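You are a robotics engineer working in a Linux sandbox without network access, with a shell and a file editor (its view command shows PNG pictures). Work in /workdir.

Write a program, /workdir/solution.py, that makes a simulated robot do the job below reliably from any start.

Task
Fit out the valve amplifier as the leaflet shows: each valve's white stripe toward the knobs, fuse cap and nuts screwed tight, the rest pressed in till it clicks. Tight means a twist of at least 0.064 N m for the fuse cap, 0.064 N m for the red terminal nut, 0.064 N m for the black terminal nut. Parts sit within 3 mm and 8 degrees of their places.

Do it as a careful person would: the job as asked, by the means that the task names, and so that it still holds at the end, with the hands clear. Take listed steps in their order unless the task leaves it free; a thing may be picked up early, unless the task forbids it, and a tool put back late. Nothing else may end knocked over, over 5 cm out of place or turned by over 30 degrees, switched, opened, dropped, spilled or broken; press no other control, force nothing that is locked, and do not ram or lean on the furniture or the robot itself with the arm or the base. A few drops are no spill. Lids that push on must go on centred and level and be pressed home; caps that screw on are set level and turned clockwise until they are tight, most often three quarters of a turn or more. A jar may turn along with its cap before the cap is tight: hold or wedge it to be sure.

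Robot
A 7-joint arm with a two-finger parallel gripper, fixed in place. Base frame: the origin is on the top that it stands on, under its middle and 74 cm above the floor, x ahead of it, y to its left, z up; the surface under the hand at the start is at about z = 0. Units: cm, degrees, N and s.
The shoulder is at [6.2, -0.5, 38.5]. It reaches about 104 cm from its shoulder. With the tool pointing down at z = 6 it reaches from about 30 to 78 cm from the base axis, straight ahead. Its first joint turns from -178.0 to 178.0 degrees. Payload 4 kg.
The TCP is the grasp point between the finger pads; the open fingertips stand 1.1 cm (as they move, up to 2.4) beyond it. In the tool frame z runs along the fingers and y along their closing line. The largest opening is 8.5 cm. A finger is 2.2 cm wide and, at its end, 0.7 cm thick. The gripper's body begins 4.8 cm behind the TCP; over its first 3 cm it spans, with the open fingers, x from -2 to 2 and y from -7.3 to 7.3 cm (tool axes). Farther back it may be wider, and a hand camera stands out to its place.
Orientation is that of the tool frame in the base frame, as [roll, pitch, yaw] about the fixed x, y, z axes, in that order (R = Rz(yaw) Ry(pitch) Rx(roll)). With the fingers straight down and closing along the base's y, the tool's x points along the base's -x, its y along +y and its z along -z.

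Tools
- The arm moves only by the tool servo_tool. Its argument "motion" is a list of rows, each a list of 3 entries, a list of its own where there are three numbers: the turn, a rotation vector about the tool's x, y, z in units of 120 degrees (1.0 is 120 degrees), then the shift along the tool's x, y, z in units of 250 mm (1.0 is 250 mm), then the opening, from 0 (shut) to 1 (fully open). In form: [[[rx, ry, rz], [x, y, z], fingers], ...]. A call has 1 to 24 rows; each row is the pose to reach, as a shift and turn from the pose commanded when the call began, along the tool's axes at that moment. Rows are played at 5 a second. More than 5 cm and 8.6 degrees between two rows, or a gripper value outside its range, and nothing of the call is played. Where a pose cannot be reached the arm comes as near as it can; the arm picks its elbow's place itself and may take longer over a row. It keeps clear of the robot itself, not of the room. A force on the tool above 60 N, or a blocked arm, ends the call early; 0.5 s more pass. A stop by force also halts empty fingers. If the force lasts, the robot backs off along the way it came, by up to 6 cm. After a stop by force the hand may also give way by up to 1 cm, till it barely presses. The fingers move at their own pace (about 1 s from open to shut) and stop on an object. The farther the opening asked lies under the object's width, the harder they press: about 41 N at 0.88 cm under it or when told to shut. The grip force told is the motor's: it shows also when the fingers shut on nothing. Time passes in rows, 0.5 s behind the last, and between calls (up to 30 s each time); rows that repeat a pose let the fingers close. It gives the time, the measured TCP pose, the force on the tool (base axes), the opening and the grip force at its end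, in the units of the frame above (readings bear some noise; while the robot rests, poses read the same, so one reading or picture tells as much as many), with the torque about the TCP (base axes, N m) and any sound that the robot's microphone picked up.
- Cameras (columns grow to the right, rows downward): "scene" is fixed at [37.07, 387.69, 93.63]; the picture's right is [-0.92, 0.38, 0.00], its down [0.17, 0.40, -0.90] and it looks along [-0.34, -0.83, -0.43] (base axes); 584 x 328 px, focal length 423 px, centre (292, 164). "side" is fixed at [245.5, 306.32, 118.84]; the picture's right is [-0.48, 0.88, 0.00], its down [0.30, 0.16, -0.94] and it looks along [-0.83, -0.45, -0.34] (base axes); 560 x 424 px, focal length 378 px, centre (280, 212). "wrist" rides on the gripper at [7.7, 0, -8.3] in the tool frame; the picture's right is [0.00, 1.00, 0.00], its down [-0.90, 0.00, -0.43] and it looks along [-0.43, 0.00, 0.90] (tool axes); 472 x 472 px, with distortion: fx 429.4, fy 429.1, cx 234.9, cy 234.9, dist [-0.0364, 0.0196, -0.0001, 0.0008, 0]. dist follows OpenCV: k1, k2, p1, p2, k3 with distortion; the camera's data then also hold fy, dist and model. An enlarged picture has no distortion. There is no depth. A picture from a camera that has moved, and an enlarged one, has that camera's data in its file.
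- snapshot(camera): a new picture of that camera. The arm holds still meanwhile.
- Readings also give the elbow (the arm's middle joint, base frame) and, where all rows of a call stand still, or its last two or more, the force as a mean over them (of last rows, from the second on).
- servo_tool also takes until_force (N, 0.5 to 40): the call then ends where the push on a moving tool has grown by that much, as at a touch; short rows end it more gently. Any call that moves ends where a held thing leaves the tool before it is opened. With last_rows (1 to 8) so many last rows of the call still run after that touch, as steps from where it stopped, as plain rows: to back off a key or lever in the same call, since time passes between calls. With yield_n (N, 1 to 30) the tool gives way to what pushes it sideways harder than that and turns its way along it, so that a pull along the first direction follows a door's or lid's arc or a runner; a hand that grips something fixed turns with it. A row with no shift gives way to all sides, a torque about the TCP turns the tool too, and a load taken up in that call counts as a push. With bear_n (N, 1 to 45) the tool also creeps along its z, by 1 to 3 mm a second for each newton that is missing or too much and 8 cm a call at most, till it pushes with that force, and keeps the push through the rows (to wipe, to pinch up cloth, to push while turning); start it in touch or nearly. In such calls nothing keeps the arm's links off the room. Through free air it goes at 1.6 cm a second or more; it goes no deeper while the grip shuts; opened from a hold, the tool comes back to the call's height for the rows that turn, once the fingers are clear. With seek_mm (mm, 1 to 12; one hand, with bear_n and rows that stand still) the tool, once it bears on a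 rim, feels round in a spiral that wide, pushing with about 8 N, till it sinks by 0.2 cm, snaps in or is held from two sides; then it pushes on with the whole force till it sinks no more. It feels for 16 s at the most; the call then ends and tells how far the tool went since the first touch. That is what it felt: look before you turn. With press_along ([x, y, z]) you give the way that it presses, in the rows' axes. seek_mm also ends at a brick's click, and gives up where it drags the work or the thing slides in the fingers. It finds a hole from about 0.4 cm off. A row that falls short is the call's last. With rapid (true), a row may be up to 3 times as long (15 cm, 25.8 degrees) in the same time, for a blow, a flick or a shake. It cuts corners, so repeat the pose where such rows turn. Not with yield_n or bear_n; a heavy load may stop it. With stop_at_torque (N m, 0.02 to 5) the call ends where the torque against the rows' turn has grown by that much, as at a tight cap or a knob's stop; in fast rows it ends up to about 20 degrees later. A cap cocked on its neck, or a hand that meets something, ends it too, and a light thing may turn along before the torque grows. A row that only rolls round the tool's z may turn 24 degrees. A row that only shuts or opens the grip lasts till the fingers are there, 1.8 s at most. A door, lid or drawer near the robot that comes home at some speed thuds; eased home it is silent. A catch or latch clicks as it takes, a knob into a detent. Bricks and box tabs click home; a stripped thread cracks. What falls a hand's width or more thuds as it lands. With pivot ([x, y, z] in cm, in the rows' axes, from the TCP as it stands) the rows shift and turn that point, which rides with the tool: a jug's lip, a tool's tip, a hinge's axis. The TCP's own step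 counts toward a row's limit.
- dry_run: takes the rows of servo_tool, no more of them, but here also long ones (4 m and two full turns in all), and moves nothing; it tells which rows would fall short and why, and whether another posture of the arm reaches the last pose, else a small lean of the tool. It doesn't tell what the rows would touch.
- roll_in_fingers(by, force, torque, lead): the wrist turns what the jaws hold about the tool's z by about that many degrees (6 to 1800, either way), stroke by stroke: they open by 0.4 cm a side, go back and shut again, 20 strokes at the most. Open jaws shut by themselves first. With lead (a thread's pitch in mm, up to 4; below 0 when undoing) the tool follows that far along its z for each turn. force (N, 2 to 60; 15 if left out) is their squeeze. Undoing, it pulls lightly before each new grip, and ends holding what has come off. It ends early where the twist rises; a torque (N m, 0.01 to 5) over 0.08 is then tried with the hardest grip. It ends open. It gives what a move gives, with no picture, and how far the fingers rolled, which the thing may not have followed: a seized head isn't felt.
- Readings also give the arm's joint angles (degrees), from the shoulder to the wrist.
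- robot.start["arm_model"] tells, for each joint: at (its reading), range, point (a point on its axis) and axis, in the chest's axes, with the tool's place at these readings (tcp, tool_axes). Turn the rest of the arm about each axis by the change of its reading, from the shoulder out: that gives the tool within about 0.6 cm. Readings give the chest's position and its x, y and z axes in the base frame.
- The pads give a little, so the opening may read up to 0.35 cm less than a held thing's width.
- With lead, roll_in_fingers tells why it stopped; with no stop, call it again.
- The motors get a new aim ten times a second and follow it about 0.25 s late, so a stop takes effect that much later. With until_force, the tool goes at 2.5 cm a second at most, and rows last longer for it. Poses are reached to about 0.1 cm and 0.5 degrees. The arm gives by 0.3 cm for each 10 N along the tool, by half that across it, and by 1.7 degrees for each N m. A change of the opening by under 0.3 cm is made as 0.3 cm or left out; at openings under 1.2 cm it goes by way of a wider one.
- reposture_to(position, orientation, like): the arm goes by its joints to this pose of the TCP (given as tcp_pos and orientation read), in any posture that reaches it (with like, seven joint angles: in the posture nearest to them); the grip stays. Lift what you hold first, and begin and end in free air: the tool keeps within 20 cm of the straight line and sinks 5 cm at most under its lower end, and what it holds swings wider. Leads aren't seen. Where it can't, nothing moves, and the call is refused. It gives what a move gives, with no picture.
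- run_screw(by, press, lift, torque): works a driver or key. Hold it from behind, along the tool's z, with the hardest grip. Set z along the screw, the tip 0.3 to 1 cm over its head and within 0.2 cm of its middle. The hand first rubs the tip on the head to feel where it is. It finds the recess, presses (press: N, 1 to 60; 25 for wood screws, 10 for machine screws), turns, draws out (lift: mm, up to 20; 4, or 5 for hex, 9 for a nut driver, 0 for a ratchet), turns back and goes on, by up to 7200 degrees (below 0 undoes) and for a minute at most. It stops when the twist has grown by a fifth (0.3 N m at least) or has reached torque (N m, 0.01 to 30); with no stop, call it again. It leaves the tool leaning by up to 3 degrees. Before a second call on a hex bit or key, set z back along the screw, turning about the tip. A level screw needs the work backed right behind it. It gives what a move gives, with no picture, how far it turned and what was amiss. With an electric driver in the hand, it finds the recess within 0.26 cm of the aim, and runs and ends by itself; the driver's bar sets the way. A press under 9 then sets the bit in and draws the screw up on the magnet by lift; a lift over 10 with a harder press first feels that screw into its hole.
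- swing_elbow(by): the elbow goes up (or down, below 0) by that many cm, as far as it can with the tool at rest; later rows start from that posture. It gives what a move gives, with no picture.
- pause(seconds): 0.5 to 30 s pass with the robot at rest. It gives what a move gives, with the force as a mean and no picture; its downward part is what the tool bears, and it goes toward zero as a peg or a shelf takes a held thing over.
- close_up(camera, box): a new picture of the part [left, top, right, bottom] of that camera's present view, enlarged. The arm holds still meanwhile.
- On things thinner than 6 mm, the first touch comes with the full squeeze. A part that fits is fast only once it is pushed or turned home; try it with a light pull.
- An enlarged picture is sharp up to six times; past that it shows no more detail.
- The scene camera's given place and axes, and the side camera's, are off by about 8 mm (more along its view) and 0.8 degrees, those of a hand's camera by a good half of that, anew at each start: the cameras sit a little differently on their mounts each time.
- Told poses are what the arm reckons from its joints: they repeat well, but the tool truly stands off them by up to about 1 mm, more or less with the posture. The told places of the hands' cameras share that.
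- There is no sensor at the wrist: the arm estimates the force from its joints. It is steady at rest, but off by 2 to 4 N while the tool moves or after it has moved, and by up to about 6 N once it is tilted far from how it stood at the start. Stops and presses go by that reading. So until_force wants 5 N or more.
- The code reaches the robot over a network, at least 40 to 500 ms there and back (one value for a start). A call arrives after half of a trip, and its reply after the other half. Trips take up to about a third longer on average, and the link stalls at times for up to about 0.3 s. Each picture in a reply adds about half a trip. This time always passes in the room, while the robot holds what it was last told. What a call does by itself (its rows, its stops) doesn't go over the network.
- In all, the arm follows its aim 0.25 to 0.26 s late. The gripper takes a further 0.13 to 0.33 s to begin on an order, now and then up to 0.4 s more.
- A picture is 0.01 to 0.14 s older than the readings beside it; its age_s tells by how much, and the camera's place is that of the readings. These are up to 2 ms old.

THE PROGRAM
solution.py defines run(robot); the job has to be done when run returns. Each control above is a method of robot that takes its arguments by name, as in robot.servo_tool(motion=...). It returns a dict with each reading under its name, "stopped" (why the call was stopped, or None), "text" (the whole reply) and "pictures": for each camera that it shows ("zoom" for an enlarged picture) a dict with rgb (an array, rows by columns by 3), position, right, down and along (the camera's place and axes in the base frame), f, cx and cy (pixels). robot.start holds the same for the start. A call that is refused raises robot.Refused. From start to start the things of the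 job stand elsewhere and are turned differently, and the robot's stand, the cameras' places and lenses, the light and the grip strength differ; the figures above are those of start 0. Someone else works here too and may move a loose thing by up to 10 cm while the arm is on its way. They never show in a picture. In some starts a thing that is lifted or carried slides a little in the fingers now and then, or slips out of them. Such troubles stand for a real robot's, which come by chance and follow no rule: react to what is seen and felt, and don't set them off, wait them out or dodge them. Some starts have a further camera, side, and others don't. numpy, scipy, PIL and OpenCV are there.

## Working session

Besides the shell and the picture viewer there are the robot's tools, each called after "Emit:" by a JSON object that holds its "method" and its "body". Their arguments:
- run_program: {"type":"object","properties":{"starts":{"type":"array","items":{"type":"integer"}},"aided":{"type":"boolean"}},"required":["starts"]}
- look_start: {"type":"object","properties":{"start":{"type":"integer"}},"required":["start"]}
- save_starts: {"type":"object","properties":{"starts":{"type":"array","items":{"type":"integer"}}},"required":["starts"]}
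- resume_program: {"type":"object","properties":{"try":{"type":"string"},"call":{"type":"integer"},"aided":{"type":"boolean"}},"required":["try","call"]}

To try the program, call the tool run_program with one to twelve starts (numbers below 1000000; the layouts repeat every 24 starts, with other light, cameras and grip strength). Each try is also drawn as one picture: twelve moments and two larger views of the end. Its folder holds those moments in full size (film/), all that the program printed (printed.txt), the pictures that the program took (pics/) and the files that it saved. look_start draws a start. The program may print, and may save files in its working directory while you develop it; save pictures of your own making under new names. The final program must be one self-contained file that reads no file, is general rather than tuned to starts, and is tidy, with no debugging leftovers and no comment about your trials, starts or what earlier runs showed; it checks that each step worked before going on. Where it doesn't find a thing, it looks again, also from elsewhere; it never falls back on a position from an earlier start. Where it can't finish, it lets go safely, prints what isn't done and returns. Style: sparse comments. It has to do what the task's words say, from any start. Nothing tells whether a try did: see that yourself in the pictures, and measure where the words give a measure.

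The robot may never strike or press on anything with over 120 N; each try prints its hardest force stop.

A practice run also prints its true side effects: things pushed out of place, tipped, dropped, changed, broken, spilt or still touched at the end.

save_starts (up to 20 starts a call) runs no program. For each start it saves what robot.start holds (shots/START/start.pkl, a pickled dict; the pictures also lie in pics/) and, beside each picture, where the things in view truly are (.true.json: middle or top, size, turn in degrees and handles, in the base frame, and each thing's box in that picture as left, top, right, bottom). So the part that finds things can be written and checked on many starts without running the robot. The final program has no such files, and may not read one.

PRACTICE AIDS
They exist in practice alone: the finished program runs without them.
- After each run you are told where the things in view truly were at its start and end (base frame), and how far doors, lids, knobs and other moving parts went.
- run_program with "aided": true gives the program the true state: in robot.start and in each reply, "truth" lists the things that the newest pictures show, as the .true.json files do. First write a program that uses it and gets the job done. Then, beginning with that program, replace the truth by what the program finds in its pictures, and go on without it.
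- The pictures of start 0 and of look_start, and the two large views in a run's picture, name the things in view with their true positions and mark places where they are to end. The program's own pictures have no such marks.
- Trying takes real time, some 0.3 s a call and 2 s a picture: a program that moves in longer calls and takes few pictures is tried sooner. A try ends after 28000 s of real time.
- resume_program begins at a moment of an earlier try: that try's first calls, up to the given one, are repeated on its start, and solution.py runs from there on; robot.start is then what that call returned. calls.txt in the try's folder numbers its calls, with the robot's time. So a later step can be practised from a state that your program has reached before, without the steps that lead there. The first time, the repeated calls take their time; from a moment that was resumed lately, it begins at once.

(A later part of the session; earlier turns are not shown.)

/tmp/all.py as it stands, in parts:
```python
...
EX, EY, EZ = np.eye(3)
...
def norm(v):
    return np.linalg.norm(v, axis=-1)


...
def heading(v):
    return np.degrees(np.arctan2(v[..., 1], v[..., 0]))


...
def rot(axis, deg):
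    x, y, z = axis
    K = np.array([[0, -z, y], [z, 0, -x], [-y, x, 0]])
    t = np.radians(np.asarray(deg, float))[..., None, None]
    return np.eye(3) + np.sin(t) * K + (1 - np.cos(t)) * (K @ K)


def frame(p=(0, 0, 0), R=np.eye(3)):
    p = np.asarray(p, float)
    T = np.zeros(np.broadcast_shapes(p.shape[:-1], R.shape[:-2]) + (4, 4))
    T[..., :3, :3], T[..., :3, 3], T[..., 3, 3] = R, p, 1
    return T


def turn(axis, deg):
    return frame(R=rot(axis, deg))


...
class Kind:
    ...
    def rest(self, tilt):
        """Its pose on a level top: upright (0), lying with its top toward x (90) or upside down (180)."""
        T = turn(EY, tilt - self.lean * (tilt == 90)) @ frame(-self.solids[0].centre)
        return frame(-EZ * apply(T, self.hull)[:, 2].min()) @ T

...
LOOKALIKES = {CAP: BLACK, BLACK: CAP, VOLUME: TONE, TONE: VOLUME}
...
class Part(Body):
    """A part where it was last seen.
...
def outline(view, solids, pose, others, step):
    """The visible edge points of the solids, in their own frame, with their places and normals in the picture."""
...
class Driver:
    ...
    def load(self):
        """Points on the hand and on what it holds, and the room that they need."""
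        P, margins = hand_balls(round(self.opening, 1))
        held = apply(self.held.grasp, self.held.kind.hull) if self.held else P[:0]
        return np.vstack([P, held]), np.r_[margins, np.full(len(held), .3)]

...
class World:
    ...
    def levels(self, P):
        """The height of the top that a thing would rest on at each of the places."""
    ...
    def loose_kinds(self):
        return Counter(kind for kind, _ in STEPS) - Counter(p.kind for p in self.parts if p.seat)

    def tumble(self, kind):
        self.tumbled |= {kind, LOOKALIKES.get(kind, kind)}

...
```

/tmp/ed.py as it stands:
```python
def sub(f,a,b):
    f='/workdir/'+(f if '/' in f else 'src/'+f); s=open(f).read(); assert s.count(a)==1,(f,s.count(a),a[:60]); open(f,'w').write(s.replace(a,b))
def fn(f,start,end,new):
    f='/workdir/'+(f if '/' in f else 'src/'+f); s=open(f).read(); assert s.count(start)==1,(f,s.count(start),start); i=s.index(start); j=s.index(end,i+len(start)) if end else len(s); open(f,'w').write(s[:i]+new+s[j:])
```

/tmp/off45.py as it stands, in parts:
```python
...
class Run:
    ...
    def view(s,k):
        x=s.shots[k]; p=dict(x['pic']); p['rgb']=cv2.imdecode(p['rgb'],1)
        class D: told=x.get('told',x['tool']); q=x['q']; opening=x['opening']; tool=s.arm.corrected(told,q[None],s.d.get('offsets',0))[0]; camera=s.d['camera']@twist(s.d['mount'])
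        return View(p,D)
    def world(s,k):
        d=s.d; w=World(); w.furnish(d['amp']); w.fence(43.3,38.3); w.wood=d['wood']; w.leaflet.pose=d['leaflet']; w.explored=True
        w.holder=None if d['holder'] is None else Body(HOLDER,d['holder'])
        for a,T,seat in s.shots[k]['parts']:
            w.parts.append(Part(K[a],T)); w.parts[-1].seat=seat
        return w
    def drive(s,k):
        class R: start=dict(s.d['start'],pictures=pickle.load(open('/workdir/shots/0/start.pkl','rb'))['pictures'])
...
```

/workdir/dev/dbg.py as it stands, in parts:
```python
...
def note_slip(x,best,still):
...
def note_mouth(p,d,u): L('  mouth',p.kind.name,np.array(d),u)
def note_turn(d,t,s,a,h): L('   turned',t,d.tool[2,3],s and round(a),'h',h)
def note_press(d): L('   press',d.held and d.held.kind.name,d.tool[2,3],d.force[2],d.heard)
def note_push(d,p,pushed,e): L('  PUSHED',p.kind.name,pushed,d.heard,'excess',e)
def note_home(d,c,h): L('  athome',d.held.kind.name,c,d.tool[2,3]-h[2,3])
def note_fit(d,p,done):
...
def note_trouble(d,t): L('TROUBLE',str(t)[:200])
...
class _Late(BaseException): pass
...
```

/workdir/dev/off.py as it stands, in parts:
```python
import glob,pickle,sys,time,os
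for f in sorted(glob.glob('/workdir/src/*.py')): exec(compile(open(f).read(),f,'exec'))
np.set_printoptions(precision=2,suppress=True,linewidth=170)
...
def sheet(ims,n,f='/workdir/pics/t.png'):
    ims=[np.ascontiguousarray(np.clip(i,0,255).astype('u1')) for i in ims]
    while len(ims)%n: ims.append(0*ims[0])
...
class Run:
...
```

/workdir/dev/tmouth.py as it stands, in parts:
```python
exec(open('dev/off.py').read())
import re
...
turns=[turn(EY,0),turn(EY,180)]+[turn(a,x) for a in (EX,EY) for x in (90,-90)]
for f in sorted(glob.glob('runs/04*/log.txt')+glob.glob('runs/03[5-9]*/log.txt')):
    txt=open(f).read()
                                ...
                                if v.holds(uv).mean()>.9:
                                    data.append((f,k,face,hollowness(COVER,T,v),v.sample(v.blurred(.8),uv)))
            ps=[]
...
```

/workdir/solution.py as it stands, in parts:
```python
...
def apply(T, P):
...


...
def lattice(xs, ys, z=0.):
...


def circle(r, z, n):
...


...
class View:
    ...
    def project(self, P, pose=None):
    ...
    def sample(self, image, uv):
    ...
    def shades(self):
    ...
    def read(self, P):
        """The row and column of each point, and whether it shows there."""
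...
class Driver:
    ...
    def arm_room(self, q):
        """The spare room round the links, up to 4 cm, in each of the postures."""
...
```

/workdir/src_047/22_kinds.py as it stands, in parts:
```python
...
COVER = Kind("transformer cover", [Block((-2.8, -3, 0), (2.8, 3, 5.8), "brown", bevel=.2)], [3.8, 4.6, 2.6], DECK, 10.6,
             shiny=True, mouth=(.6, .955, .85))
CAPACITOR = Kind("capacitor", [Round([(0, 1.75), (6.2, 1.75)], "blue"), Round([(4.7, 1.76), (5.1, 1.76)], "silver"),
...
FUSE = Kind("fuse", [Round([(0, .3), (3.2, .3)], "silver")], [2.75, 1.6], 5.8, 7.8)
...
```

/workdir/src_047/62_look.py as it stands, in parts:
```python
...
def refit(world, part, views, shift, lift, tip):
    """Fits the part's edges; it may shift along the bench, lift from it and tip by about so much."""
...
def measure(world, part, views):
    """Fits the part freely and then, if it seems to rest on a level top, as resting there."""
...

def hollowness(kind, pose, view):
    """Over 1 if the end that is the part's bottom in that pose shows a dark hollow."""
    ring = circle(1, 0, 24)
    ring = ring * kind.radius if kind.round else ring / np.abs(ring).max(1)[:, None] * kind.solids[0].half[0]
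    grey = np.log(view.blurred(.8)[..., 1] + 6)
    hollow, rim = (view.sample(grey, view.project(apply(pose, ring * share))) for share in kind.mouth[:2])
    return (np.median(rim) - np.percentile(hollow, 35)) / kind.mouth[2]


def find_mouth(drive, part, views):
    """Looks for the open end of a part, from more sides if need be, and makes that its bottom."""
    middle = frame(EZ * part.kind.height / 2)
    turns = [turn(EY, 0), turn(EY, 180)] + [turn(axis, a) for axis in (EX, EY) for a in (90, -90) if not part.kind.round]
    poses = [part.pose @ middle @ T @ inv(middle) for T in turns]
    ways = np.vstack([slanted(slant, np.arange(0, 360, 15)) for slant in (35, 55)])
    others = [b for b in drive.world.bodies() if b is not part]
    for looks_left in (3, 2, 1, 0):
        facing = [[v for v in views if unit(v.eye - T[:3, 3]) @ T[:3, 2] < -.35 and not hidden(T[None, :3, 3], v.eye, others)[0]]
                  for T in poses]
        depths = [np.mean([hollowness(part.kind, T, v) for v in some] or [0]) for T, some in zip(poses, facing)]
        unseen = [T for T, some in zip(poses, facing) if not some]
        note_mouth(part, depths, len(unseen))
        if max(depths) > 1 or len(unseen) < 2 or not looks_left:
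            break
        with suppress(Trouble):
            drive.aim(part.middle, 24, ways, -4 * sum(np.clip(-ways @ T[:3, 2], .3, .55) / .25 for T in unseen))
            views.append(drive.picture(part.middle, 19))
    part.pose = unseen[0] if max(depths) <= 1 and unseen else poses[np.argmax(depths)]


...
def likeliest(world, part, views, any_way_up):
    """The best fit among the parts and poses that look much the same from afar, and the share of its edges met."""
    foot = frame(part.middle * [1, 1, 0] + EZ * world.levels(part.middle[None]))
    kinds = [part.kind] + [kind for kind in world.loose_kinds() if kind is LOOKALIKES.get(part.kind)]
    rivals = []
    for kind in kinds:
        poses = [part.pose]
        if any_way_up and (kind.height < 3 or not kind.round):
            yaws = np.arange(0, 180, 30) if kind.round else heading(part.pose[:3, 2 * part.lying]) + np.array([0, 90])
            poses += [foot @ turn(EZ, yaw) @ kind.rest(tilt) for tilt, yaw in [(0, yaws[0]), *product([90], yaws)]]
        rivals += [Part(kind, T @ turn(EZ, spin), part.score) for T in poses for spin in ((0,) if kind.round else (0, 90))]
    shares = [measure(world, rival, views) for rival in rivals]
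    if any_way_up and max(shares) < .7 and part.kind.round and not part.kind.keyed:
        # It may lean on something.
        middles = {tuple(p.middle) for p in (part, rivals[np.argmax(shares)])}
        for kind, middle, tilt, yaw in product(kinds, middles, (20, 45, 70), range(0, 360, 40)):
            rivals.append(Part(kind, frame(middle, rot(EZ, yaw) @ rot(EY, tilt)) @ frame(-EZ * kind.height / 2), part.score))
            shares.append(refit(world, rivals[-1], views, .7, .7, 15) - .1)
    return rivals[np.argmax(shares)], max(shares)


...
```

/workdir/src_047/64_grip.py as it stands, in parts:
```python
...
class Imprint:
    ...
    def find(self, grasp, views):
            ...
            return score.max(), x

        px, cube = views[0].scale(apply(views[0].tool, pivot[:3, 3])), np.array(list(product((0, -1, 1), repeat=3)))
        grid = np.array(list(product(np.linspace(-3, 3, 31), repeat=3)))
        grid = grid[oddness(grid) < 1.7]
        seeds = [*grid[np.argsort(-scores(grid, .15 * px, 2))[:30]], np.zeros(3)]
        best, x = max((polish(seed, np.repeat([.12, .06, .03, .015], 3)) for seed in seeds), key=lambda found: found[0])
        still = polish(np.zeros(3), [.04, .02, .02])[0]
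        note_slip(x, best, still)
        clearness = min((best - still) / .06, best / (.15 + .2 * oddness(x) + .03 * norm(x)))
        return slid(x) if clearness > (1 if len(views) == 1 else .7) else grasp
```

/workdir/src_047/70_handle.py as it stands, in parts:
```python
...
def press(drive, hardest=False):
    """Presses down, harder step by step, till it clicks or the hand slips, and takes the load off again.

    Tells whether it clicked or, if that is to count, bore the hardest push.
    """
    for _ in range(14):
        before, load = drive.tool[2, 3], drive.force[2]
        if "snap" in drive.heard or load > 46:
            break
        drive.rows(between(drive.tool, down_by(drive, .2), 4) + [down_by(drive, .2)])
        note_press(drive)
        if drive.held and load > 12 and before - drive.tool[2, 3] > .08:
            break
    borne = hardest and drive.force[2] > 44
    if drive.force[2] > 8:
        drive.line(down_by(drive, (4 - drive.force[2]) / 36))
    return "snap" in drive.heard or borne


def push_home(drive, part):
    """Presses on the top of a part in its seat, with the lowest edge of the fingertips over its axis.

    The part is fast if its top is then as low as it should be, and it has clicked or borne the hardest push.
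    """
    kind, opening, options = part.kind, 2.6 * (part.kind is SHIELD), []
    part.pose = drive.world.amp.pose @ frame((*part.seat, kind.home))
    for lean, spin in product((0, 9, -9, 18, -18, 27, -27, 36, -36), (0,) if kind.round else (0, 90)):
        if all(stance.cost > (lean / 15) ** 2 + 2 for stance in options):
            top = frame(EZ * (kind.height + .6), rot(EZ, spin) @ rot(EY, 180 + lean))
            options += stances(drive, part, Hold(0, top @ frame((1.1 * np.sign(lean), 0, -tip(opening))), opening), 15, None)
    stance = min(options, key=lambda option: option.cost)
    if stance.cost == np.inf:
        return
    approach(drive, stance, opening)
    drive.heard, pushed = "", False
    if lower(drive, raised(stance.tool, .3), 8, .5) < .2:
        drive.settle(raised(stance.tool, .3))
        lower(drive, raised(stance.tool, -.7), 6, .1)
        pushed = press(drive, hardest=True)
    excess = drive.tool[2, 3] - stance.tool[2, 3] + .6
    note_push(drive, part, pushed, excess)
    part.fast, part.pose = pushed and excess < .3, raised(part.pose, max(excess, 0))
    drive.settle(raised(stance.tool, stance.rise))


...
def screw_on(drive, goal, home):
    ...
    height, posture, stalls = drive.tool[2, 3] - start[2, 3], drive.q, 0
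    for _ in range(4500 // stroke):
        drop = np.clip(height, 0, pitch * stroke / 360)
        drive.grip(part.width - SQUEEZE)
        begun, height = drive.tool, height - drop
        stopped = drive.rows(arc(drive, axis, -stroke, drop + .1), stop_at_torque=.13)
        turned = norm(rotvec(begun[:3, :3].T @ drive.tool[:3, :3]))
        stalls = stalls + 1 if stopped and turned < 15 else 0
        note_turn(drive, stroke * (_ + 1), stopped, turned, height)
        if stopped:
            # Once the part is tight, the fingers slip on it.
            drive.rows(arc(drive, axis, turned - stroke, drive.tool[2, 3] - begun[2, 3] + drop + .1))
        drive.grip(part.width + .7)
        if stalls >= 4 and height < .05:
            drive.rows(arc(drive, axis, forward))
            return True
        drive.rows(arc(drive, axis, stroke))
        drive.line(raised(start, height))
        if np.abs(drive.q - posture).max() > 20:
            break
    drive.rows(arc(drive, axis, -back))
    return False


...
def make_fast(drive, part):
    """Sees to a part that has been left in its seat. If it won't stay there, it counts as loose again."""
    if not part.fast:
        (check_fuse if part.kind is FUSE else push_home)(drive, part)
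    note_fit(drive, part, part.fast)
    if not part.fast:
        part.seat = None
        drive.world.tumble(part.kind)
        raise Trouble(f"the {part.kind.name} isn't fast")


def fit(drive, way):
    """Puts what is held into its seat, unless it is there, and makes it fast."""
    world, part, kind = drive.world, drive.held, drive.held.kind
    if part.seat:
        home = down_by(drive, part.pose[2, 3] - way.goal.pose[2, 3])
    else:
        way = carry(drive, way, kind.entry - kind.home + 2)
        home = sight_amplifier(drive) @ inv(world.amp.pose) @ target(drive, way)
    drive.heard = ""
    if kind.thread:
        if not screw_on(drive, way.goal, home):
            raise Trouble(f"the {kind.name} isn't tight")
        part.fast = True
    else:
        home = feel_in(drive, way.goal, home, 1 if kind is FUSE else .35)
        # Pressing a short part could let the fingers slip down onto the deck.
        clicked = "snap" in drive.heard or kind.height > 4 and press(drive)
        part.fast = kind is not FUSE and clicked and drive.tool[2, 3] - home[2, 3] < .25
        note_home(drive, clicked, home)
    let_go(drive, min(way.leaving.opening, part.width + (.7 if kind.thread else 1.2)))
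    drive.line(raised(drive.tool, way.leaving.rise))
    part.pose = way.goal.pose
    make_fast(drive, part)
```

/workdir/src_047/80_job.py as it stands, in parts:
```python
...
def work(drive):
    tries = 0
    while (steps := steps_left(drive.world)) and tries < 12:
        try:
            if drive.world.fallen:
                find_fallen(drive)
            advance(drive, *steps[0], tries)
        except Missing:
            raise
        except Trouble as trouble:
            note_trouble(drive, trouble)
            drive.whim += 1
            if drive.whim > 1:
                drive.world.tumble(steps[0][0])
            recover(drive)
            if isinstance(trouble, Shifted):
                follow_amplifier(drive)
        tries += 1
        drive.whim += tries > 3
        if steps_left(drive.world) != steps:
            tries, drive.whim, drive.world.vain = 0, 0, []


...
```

View /workdir/pics/t.png

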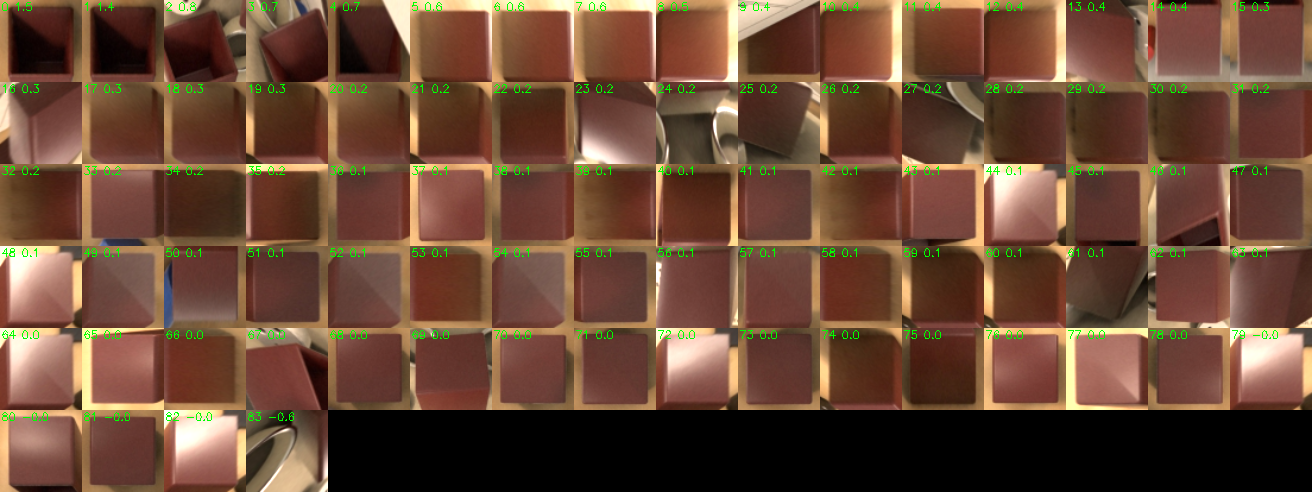

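```bash
cd /workdir; export OMP_NUM_THREADS=1 OPENBLAS_NUM_THREADS=1; python3 - <<'P'
import pickle,numpy as np
D=pickle.load(open('dev/mouth.pkl','rb')); W={}
rows=[]
for i,(f,k,face,h,im) in enumerate(D):
    if f not in W: W[f]=pickle.load(open(f[:-7]+'data.pkl','rb'))['wood'][0]
    g=np.log(im[12:57,12:57]+6); G=g[...,1]; R=g[...,0]
    rows.append((i,h,W[f]-np.percentile(G,10),np.percentile(R,90)-np.percentile(R,10),W[f]-np.percentile(R,10),face))
rows=np.array(rows); np.set_printoptions(precision=2,suppress=True)
print(rows[:5]); 
for c in (2,3,4): print(c); print(rows[5:][np.argsort(-rows[5:,c])[:5]])
P
```

```text
[[0.   1.47 2.55 1.46 1.98 0.73]
 [1.   1.39 2.6  1.44 2.07 0.71]
 [2.   0.83 2.27 0.98 1.35 0.71]
 [3.   0.71 1.57 0.67 0.77 0.55]
 [4.   0.67 2.18 1.26 1.85 0.48]]
2
[[75.    0.02  1.35  0.21  0.71  0.69]
 [ 9.    0.41  1.29  1.02  0.68  0.66]
 [59.    0.06  1.25  0.2   0.68  0.49]
 [19.    0.26  1.24  0.12  0.6   0.5 ]
 [40.    0.13  1.23  0.28  0.6   0.68]]
3
[[83.   -0.61  1.12  1.32  0.91  0.38]
 [ 9.    0.41  1.29  1.02  0.68  0.66]
 [24.    0.2   1.05  0.97  0.87  0.47]
 [72.    0.03  0.55  0.68  0.08  0.49]
 [82.   -0.03  0.41  0.68 -0.05  0.49]]
4
[[83.   -0.61  1.12  1.32  0.91  0.38]
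 [24.    0.2   1.05  0.97  0.87  0.47]
 [27.    0.18  1.17  0.39  0.81  0.49]
 [25.    0.19  1.15  0.35  0.78  0.46]
 [61.    0.06  1.15  0.32  0.76  0.51]]
```

```bash
cd /workdir; export OMP_NUM_THREADS=1 OPENBLAS_NUM_THREADS=1; cat dev/ed.py; python3 - <<'P'
exec(open('dev/ed.py').read())
fn('62_look.py','def hollowness','def find_mouth','''def hollowness(kind, pose, view, wood):
    """Over 1 if the end that is the part's bottom in that pose shows a dark hollow."""
    grey = view.shades()[..., 0]
    if not kind.round:
        # The rim is too thin to go by, but the inner walls differ in light and one of them is nearly black.
        face = lattice(*[np.linspace(-1, 1, 23) * half * kind.mouth[0] for half in kind.solids[0].half[:2]])
        darkest, lightest = np.percentile(view.sample(grey, view.project(apply(pose, face))), [10, 90])
        return (wood[0] + lightest - 2 * darkest) / kind.mouth[2]
    hollow, rim = (view.sample(grey, view.project(apply(pose, circle(kind.radius * share, 0, 24)))) for share in kind.mouth[:2])
    return (np.median(rim) - np.percentile(hollow, 35)) / kind.mouth[2]


''')
sub('62_look.py','hollowness(part.kind, T, v) for','hollowness(part.kind, T, v, drive.world.wood) for')
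sub('22_kinds.py','mouth=(.6, .955, .85)','mouth=(.76, 1, 2.3)')
sub('70_handle.py','''        if np.abs(drive.q - posture).max() > 20:''','''        if np.abs(drive.q - posture).max() > 20 or drive.arm_room(drive.q[None])[0] < -1:''')
sub('80_job.py','tries < 12','tries < 20')
sub('62_look.py','        note_mouth(part, depths, len(unseen))\n','')
sub('64_grip.py','        note_slip(x, best, still)\n','')
sub('70_handle.py','        note_press(drive)\n','')
sub('70_handle.py','    note_push(drive, part, pushed, excess)\n','')
sub('70_handle.py','        note_turn(drive, stroke * (_ + 1), stopped, turned, height)\n','')
sub('70_handle.py','    note_fit(drive, part, part.fast)\n','')
sub('70_handle.py','        note_home(drive, clicked, home)\n','')
sub('80_job.py','            note_trouble(drive, trouble)\n','')
P
cat > dev/build.sh <<'B'
#!/bin/bash
# usage: dev/build.sh [extra files]; with extras the logging hooks are spliced in
cd /workdir
python3 - "$@" <<'P'
import glob,sys
s='\n\n\n'.join(open(f).read().strip('\n') for f in sorted(glob.glob('/workdir/src/*.py')))
if sys.argv[1:]:
    for anchor,hook in [('        if max(depths) > 1 or len(unseen) < 2','        note_mouth(part, depths, len(unseen))'),
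        ('        clearness = min(','        note_slip(x, best, still)'),
        ('        if drive.held and load > 12','        note_press(drive)'),
        ('    part.fast, part.pose = pushed and','    note_push(drive, part, pushed, excess)'),
        ('        if stopped:\n            # Once','        note_turn(drive, stroke * (_ + 1), stopped, turned, height)'),
        ('    if not part.fast:\n        part.seat = None','    note_fit(drive, part, part.fast)'),
        ('        part.fast = kind is not FUSE and clicked','        note_home(drive, clicked, home)'),
        ('            drive.whim += 1\n','            note_trouble(drive, trouble)')]:
        assert s.count(anchor)==1,anchor
        s=s.replace(anchor,hook+'\n'+anchor)
open('/workdir/solution.py','w').write('\n\n\n'.join([s]+[open(f).read().strip('\n') for f in sys.argv[1:]])+'\n')
P
python3 -m py_compile solution.py; rm -rf __pycache__
B
dev/build.sh dev/dbg.py && dev/build.sh; grep -n "note_" solution.py
sed -i 's/hollowness(COVER,T,v)/hollowness(COVER,T,v,r.d["wood"])/' dev/tmouth.py; sed -i "s#runs/03\[5-9\]\*#runs/03[0-9]*#" dev/tmouth.py; python3 dev/tmouth.py
```

```text
def sub(f,a,b):
    f='/workdir/'+(f if '/' in f else 'src/'+f); s=open(f).read(); assert s.count(a)==1,(f,s.count(a),a[:60]); open(f,'w').write(s.replace(a,b))
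def fn(f,start,end,new):
    f='/workdir/'+(f if '/' in f else 'src/'+f); s=open(f).read(); assert s.count(start)==1,(f,s.count(start),start); i=s.index(start); j=s.index(end,i+len(start)) if end else len(s); open(f,'w').write(s[:i]+new+s[j:])
84
```

View /workdir/pics/t.png

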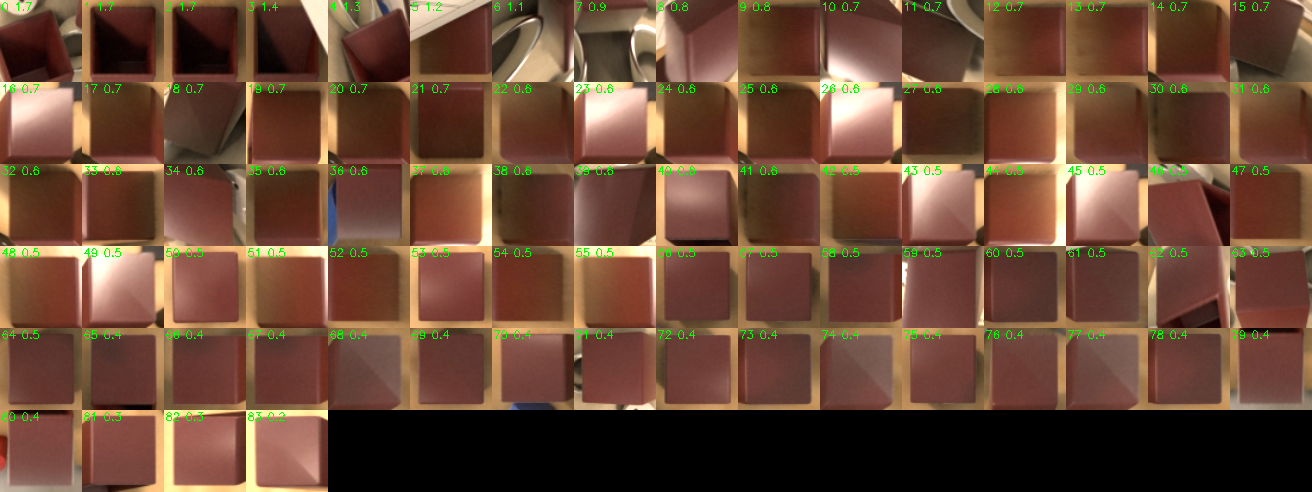

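```bash
cd /workdir; export OMP_NUM_THREADS=1 OPENBLAS_NUM_THREADS=1; python3 - <<'P'
exec(open('dev/ed.py').read())
fn('62_look.py','def hollowness','def find_mouth','''def hollowness(kind, pose, view, wood):
    """Over 1 if the end that is the part's bottom in that pose shows a dark hollow."""
    (hollow, rim, contrast), grey = kind.mouth, view.shades()[..., 0]
    if rim:
        inner, outer = (view.sample(grey, view.project(apply(pose, circle(kind.radius * share, 0, 24)))) for share in (hollow, rim))
        return (np.median(outer) - np.percentile(inner, 35)) / contrast
    # With a rim too thin to show, the inner walls tell: they differ in light, and one is nearly black.
    face = lattice(*[np.linspace(-hollow, hollow, 23) * half for half in kind.solids[0].half[:2]])
    darkest, lightest = np.percentile(view.sample(grey, view.project(apply(pose, face))), [10, 90])
    return (wood[0] + lightest - 2 * darkest) / contrast


''')
sub('22_kinds.py','mouth=(.76, 1, 2.3)','mouth=(.76, None, 2.7)')
P
cat > /tmp/t.py <<'P'
exec(open('dev/off.py').read())
src=open('src/62_look.py').read()
r=Run('047_start798788'); ims=[]
for variant in (0,1):
    if variant: exec(src.replace('and part.kind.round and not part.kind.keyed','and not part.kind.keyed'))
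    for ks,mid in (((31,32),(34.19,14.93,8.51)),((52,53),(34.74,14.18,8.51)),((57,58),(34.3,14.4,8.5)),((78,79),(34.64,16.53,8.51))):
        w=r.world(ks[0]); w.tumble(COVER); views=[r.view(k) for k in ks]
        p=min((p for p in w.parts if p.kind is COVER),key=lambda p:norm(p.middle-mid)); w.parts.remove(p)
        t=time.time(); q,s=likeliest(w,p,views,True); print(variant,ks,q.middle,round(q.tilt,1),round(s,2),round(time.time()-t,1))
        for v in views:
            im=np.ascontiguousarray(cv2.resize(v.rgb,(300,300)))
            for x in outline(v,q.solids,q.pose,[],.3)[1]: cv2.circle(im,tuple(np.int32(x*300/v.rgb.shape[0])),1,(255,255,0),-1)
            ims.append(im)
sheet(ims,4)
P
python3 /tmp/t.py
```

```text
0 (31, 32) [34.65 14.37  8.51] 0.0 0.21 1.0
0 (52, 53) [34.52 14.61  8.22] 88.8 0.36 1.2
0 (57, 58) [34.2  14.5   8.73] 91.6 0.21 0.8
0 (78, 79) [34.44 16.43  8.59] 3.3 0.35 2.2
1 (31, 32) [34.   14.15  9.45] 33.2 0.31 11.5
1 (52, 53) [33.93 14.37  9.29] 52.7 0.37 13.6
1 (57, 58) [34.2  14.5   8.73] 91.6 0.21 10.1
1 (78, 79) [33.65 16.26  9.37] 63.5 0.41 9.1
```

View /workdir/pics/t.png

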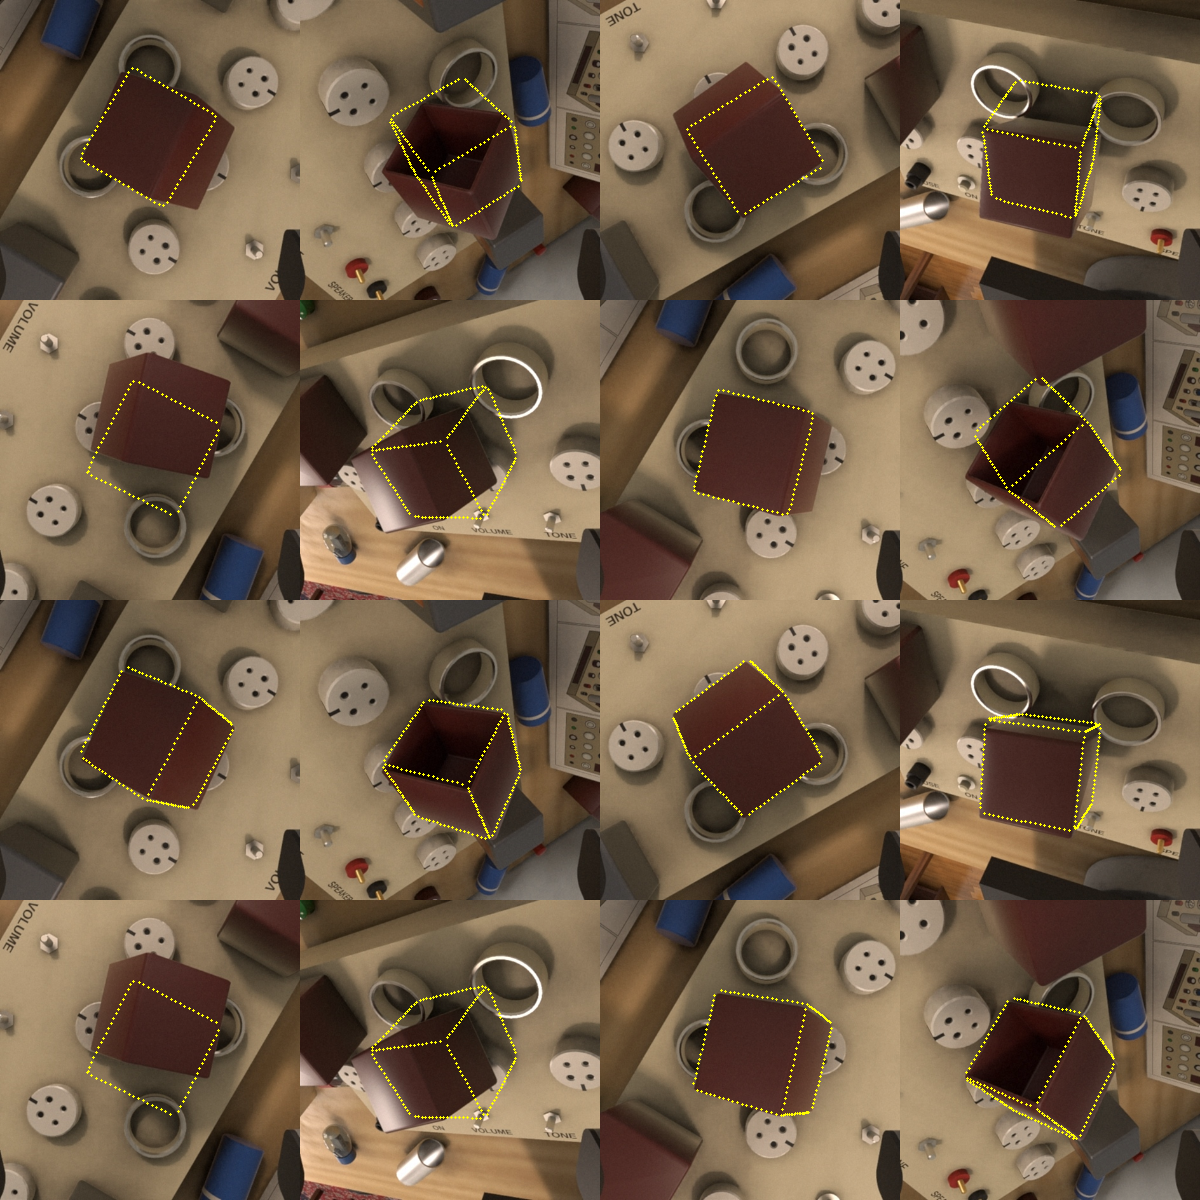

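```bash
cd /workdir; export OMP_NUM_THREADS=1 OPENBLAS_NUM_THREADS=1; python3 - <<'P'
exec(open('dev/ed.py').read())
fn('62_look.py','def likeliest','def examine','''def likeliest(world, part, views, any_way_up):
    """The best fit among the parts and poses that look much the same from afar, and the share of its edges met."""
    foot = frame(part.middle * [1, 1, 0] + EZ * world.levels(part.middle[None]))
    kinds = [part.kind] + [kind for kind in world.loose_kinds() if kind is LOOKALIKES.get(part.kind)]
    rivals = []
    for kind in kinds:
        poses = [part.pose]
        if any_way_up and (kind.height < 3 or not kind.round):
            yaws = np.arange(0, 180, 30) if kind.round else heading(part.pose[:3, 2 * part.lying]) + np.array([0, 90])
            poses += [foot @ turn(EZ, yaw) @ kind.rest(tilt) for tilt, yaw in [(0, yaws[0]), *product([90], yaws)]]
        rivals += [Part(kind, T @ turn(EZ, spin), part.score) for T in poses for spin in ((0,) if kind.round else (0, 90))]
    shares = [measure(world, rival, views) for rival in rivals]
    if any_way_up and max(shares) < .7 and not part.kind.keyed:
        # It may lean on something.
        middles = {tuple(p.middle) for p in (part, rivals[np.argmax(shares)])} if part.kind.round else [part.middle + .7 * EZ]
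        spins = (0,) if part.kind.round else (0, 30, 60)
        for kind, middle, tilt, yaw, spin in product(kinds, middles, (20, 45, 70), range(0, 360, 40), spins):
            pose = frame(middle, rot(EZ, yaw) @ rot(EY, tilt) @ rot(EZ, spin)) @ frame(-EZ * kind.height / 2)
            rivals.append(Part(kind, pose, part.score))
            shares.append(refit(world, rivals[-1], views, .7, .7, 15) - .1)
    return rivals[np.argmax(shares)], max(shares)


''')
P
sed -i 's/for variant in (0,1):/for variant in (0,):/' /tmp/t.py; python3 /tmp/t.py;  grep -E "refit transformer cover 0.(5|15) " runs/047_start798788/log.txt | awk '{print $9}' | sort -n | awk '{a[NR]=$1} END{print a[int(NR*.1)],a[int(NR*.5)],a[int(NR*.9)],a[NR]}'
```

```text
0 (31, 32) [33.92 14.24  9.5 ] 55.1 0.46 16.0
0 (52, 53) [33.88 14.25  9.6 ] 89.7 0.6 16.2
0 (57, 58) [34.14 14.72  9.46] 46.9 0.22 12.3
0 (78, 79) [34.44 16.43  8.59] 3.3 0.35 16.0
0.2 0.51 0.85 0.96
```

View /workdir/pics/t.png

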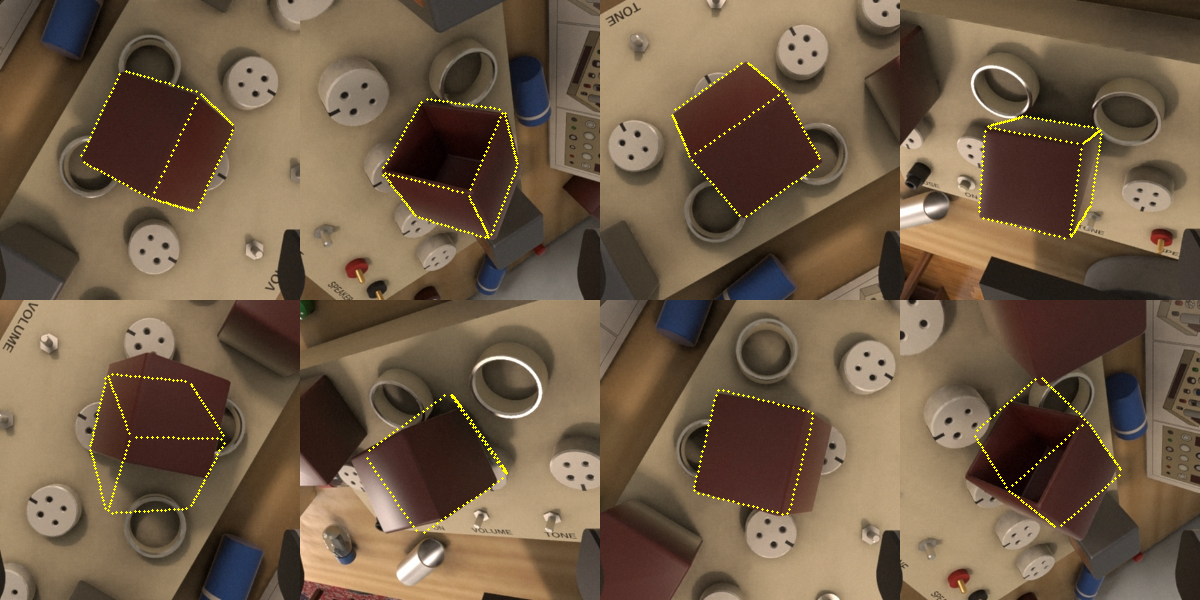

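```bash
cd /workdir; export OMP_NUM_THREADS=1 OPENBLAS_NUM_THREADS=1; python3 - <<'P'
exec(open('dev/ed.py').read())
sub('62_look.py','''        spins = (0,) if part.kind.round else (0, 30, 60)
''','''        spins, shift = ((0,), .7) if part.kind.round else ((0, 30, 60), 1.5)
''')
sub('62_look.py','views, .7, .7, 15) - .1)','views, shift, shift, 15) - .1)')
P
python3 /tmp/t.py
```

```text
0 (31, 32) [33.89 14.19  9.53] 88.4 0.6 20.4
0 (52, 53) [33.88 14.26  9.59] 90.1 0.63 21.0
0 (57, 58) [33.91 16.19  9.6 ] 87.2 0.31 18.3
0 (78, 79) [33.6  16.24  9.42] 88.1 0.6 13.0
```

View /workdir/pics/t.png

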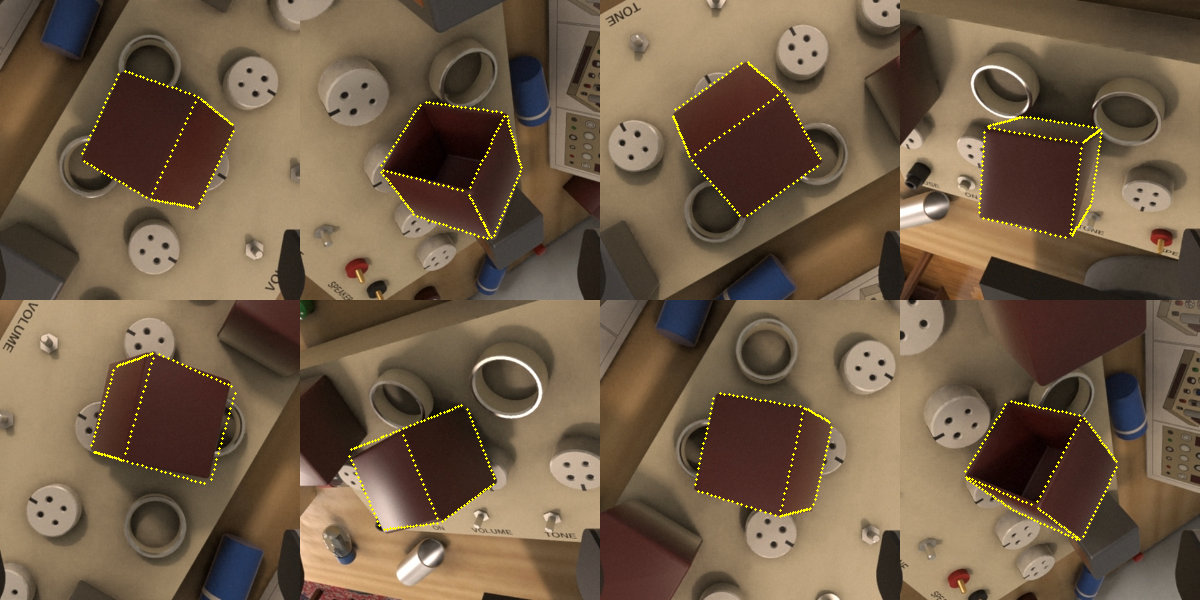

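```bash
cd /workdir; cat > /tmp/x.py <<'P'
RESUME=('047_start798788',191)
_adv2=advance
def advance(d,kind,place,tries):
    if kind is not COVER: raise _Late()
    return _adv2(d,kind,place,tries)
P
dev/build.sh dev/dbg.py /tmp/x.py; ls runs/047_start798788/ck01*; sed -n '190,194p' runs/047_start798788/calls.txt | cut -c1-120
```

```text
runs/047_start798788/ck0131
runs/047_start798788/ck0191
190 415.4 s servo_tool
191 415.4 s close_up
192 416.9 s servo_tool
193 419.3 s reposture_to
194 419.4 s close_up
```

Emit:
{"method": "resume_program", "body": {"try": "047_start798788", "call": 191}}

```text
start 798788: the program ran to its end; ended at 642 s after 118 calls; force stops 0; side effects: none; picture: runs/048_start798788/film.png
truly, at the start (base frame, cm): transformer cover middle [40.0, -10.1, 2.9], turned 134.0 degrees; capacitor middle [45.2, 8.7, 1.8], turned 100.0 degrees; lamp lens middle [44.3, 27.6, 0.8], turned -147.0 degrees; valve shield middle [21.9, 49.8, 4.9], turned -94.0 degrees; valve shield middle [8.0, 35.3, 2.1], turned -51.0 degrees; medium valve middle [9.9, 50.7, 1.8], turned 69.0 degrees; large valve middle [50.3, 46.1, 2.0], turned -9.0 degrees; large valve middle [52.8, 60.8, 2.0], turned -29.0 degrees; leaflet middle [58.4, 14.0, 13.3], turned -90.0 degrees; valve holder middle [36.9, 45.8, 0.8], turned -90.0 degrees; amplifier chassis middle [31.0, 14.0, 5.3], turned -90.0 degrees
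truly, at the end (base frame, cm): transformer cover middle [37.2, 1.5, 8.5], turned 90.0 degrees; transformer cover middle [37.2, 26.5, 8.5], turned 90.0 degrees; capacitor middle [45.2, 8.7, 1.8], turned 100.0 degrees; fuse cap middle [27.9, -8.6, 1.2], turned -164.0 degrees; valve shield middle [21.9, 49.8, 4.9], turned -94.0 degrees; valve shield middle [8.0, 35.3, 2.1], turned -51.0 degrees; medium valve middle [9.9, 50.7, 1.8], turned 69.0 degrees; large valve middle [50.3, 46.1, 2.0], turned -9.0 degrees; large valve middle [52.8, 60.8, 2.0], turned -29.0 degrees; amplifier chassis middle [31.0, 14.0, 5.3], turned -90.0 degrees; leaflet middle [58.4, 14.0, 13.3], turned -90.0 degrees
()
                          ^^^^^^^^^^^^^
<run_path>._Late
```

```bash
cd /workdir/runs/048_start798788 && grep -E "STEP|TROUBLE|EXAMINE|plan|mouth|way_out|FITTED|SURVEY|took|felt" log.txt | cut -c1-150; cd /workdir; awk '{print length}' src/*.py | sort -n | tail -3; awk 'length>130' src/*.py | wc -l;  awk 'length>120' src/*.py | wc -l; python3 -m pyflakes --version 2>&1 | head -1
```

```text
[217 c191 p0] STEP transformer cover (12.5, 6.2)
[232 c196 p2]   mouth transformer cover [0.   0.   0.36 0.   0.39 0.  ] 4
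[237 c198 p3]   mouth transformer cover [0.   0.46 0.38 0.   0.39 0.  ] 3
[240 c200 p4]   mouth transformer cover [1.36 0.46 0.38 0.   0.39 0.  ] 2
[240 c200 p4] EXAMINE transformer cover [34.74 14.18  8.51] score 0.99 [33.9  14.25  9.64] 89.8 False
[243 c200 p4]  plan 19.5 goal [16.97 40.02  0.  ] 0 hold [0.   1.76 5.24] lean 39/70 open 2.2 2.2
[257 c214 p6]  took w 5.84 5.6
[258 c215 p6] TROUBLE the transformer cover slipped out
[262 c219 p7] STEP transformer cover (12.5, 6.2)
[276 c223 p9]   mouth transformer cover [1.22 0.   0.28 0.   0.   0.  ] 4
[277 c223 p9] EXAMINE transformer cover [34.31 16.83  8.51] score 0.97 [33.46 16.52  9.48] 90.2 False
[279 c223 p9]  plan 13.5 goal [16.97 40.02  0.  ] 0 hold [0.   1.32 5.36] lean 39/59 open 2.2 2.2
[293 c234 p11]  took w 5.61 5.6
[330 c262 p12] STEP transformer cover (12.5, 6.2)
[340 c267 p14]   mouth transformer cover [0.   0.28 0.49 0.   0.41 0.  ] 3
[350 c271 p15]   mouth transformer cover [0.   0.25 0.49 0.27 0.41 0.57] 1
[350 c271 p15] EXAMINE transformer cover [17.02 40.04  2.92] score 1.15 [17.11 39.98  2.89] 0.0 False
[355 c271 p15]  plan 5.3 goal [37.2   1.53  5.61] 0 hold [-0.   -0.    4.87] lean 0/0 open 2.2 2.2
[368 c284 p17]  took w 5.61 5.6
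[389 c295 p19]  replan 2.82
[400 c302 p21]   felt in [ 0.08 -0.   -0.02] F [ 2.5 -0.6 -1.2] 
[409 c309 p22] FITTED transformer cover True dz 0.0 [37.2   1.53  8.51] 0.0
135
137
140
14
64
python3.13: No module named pyflakes
```

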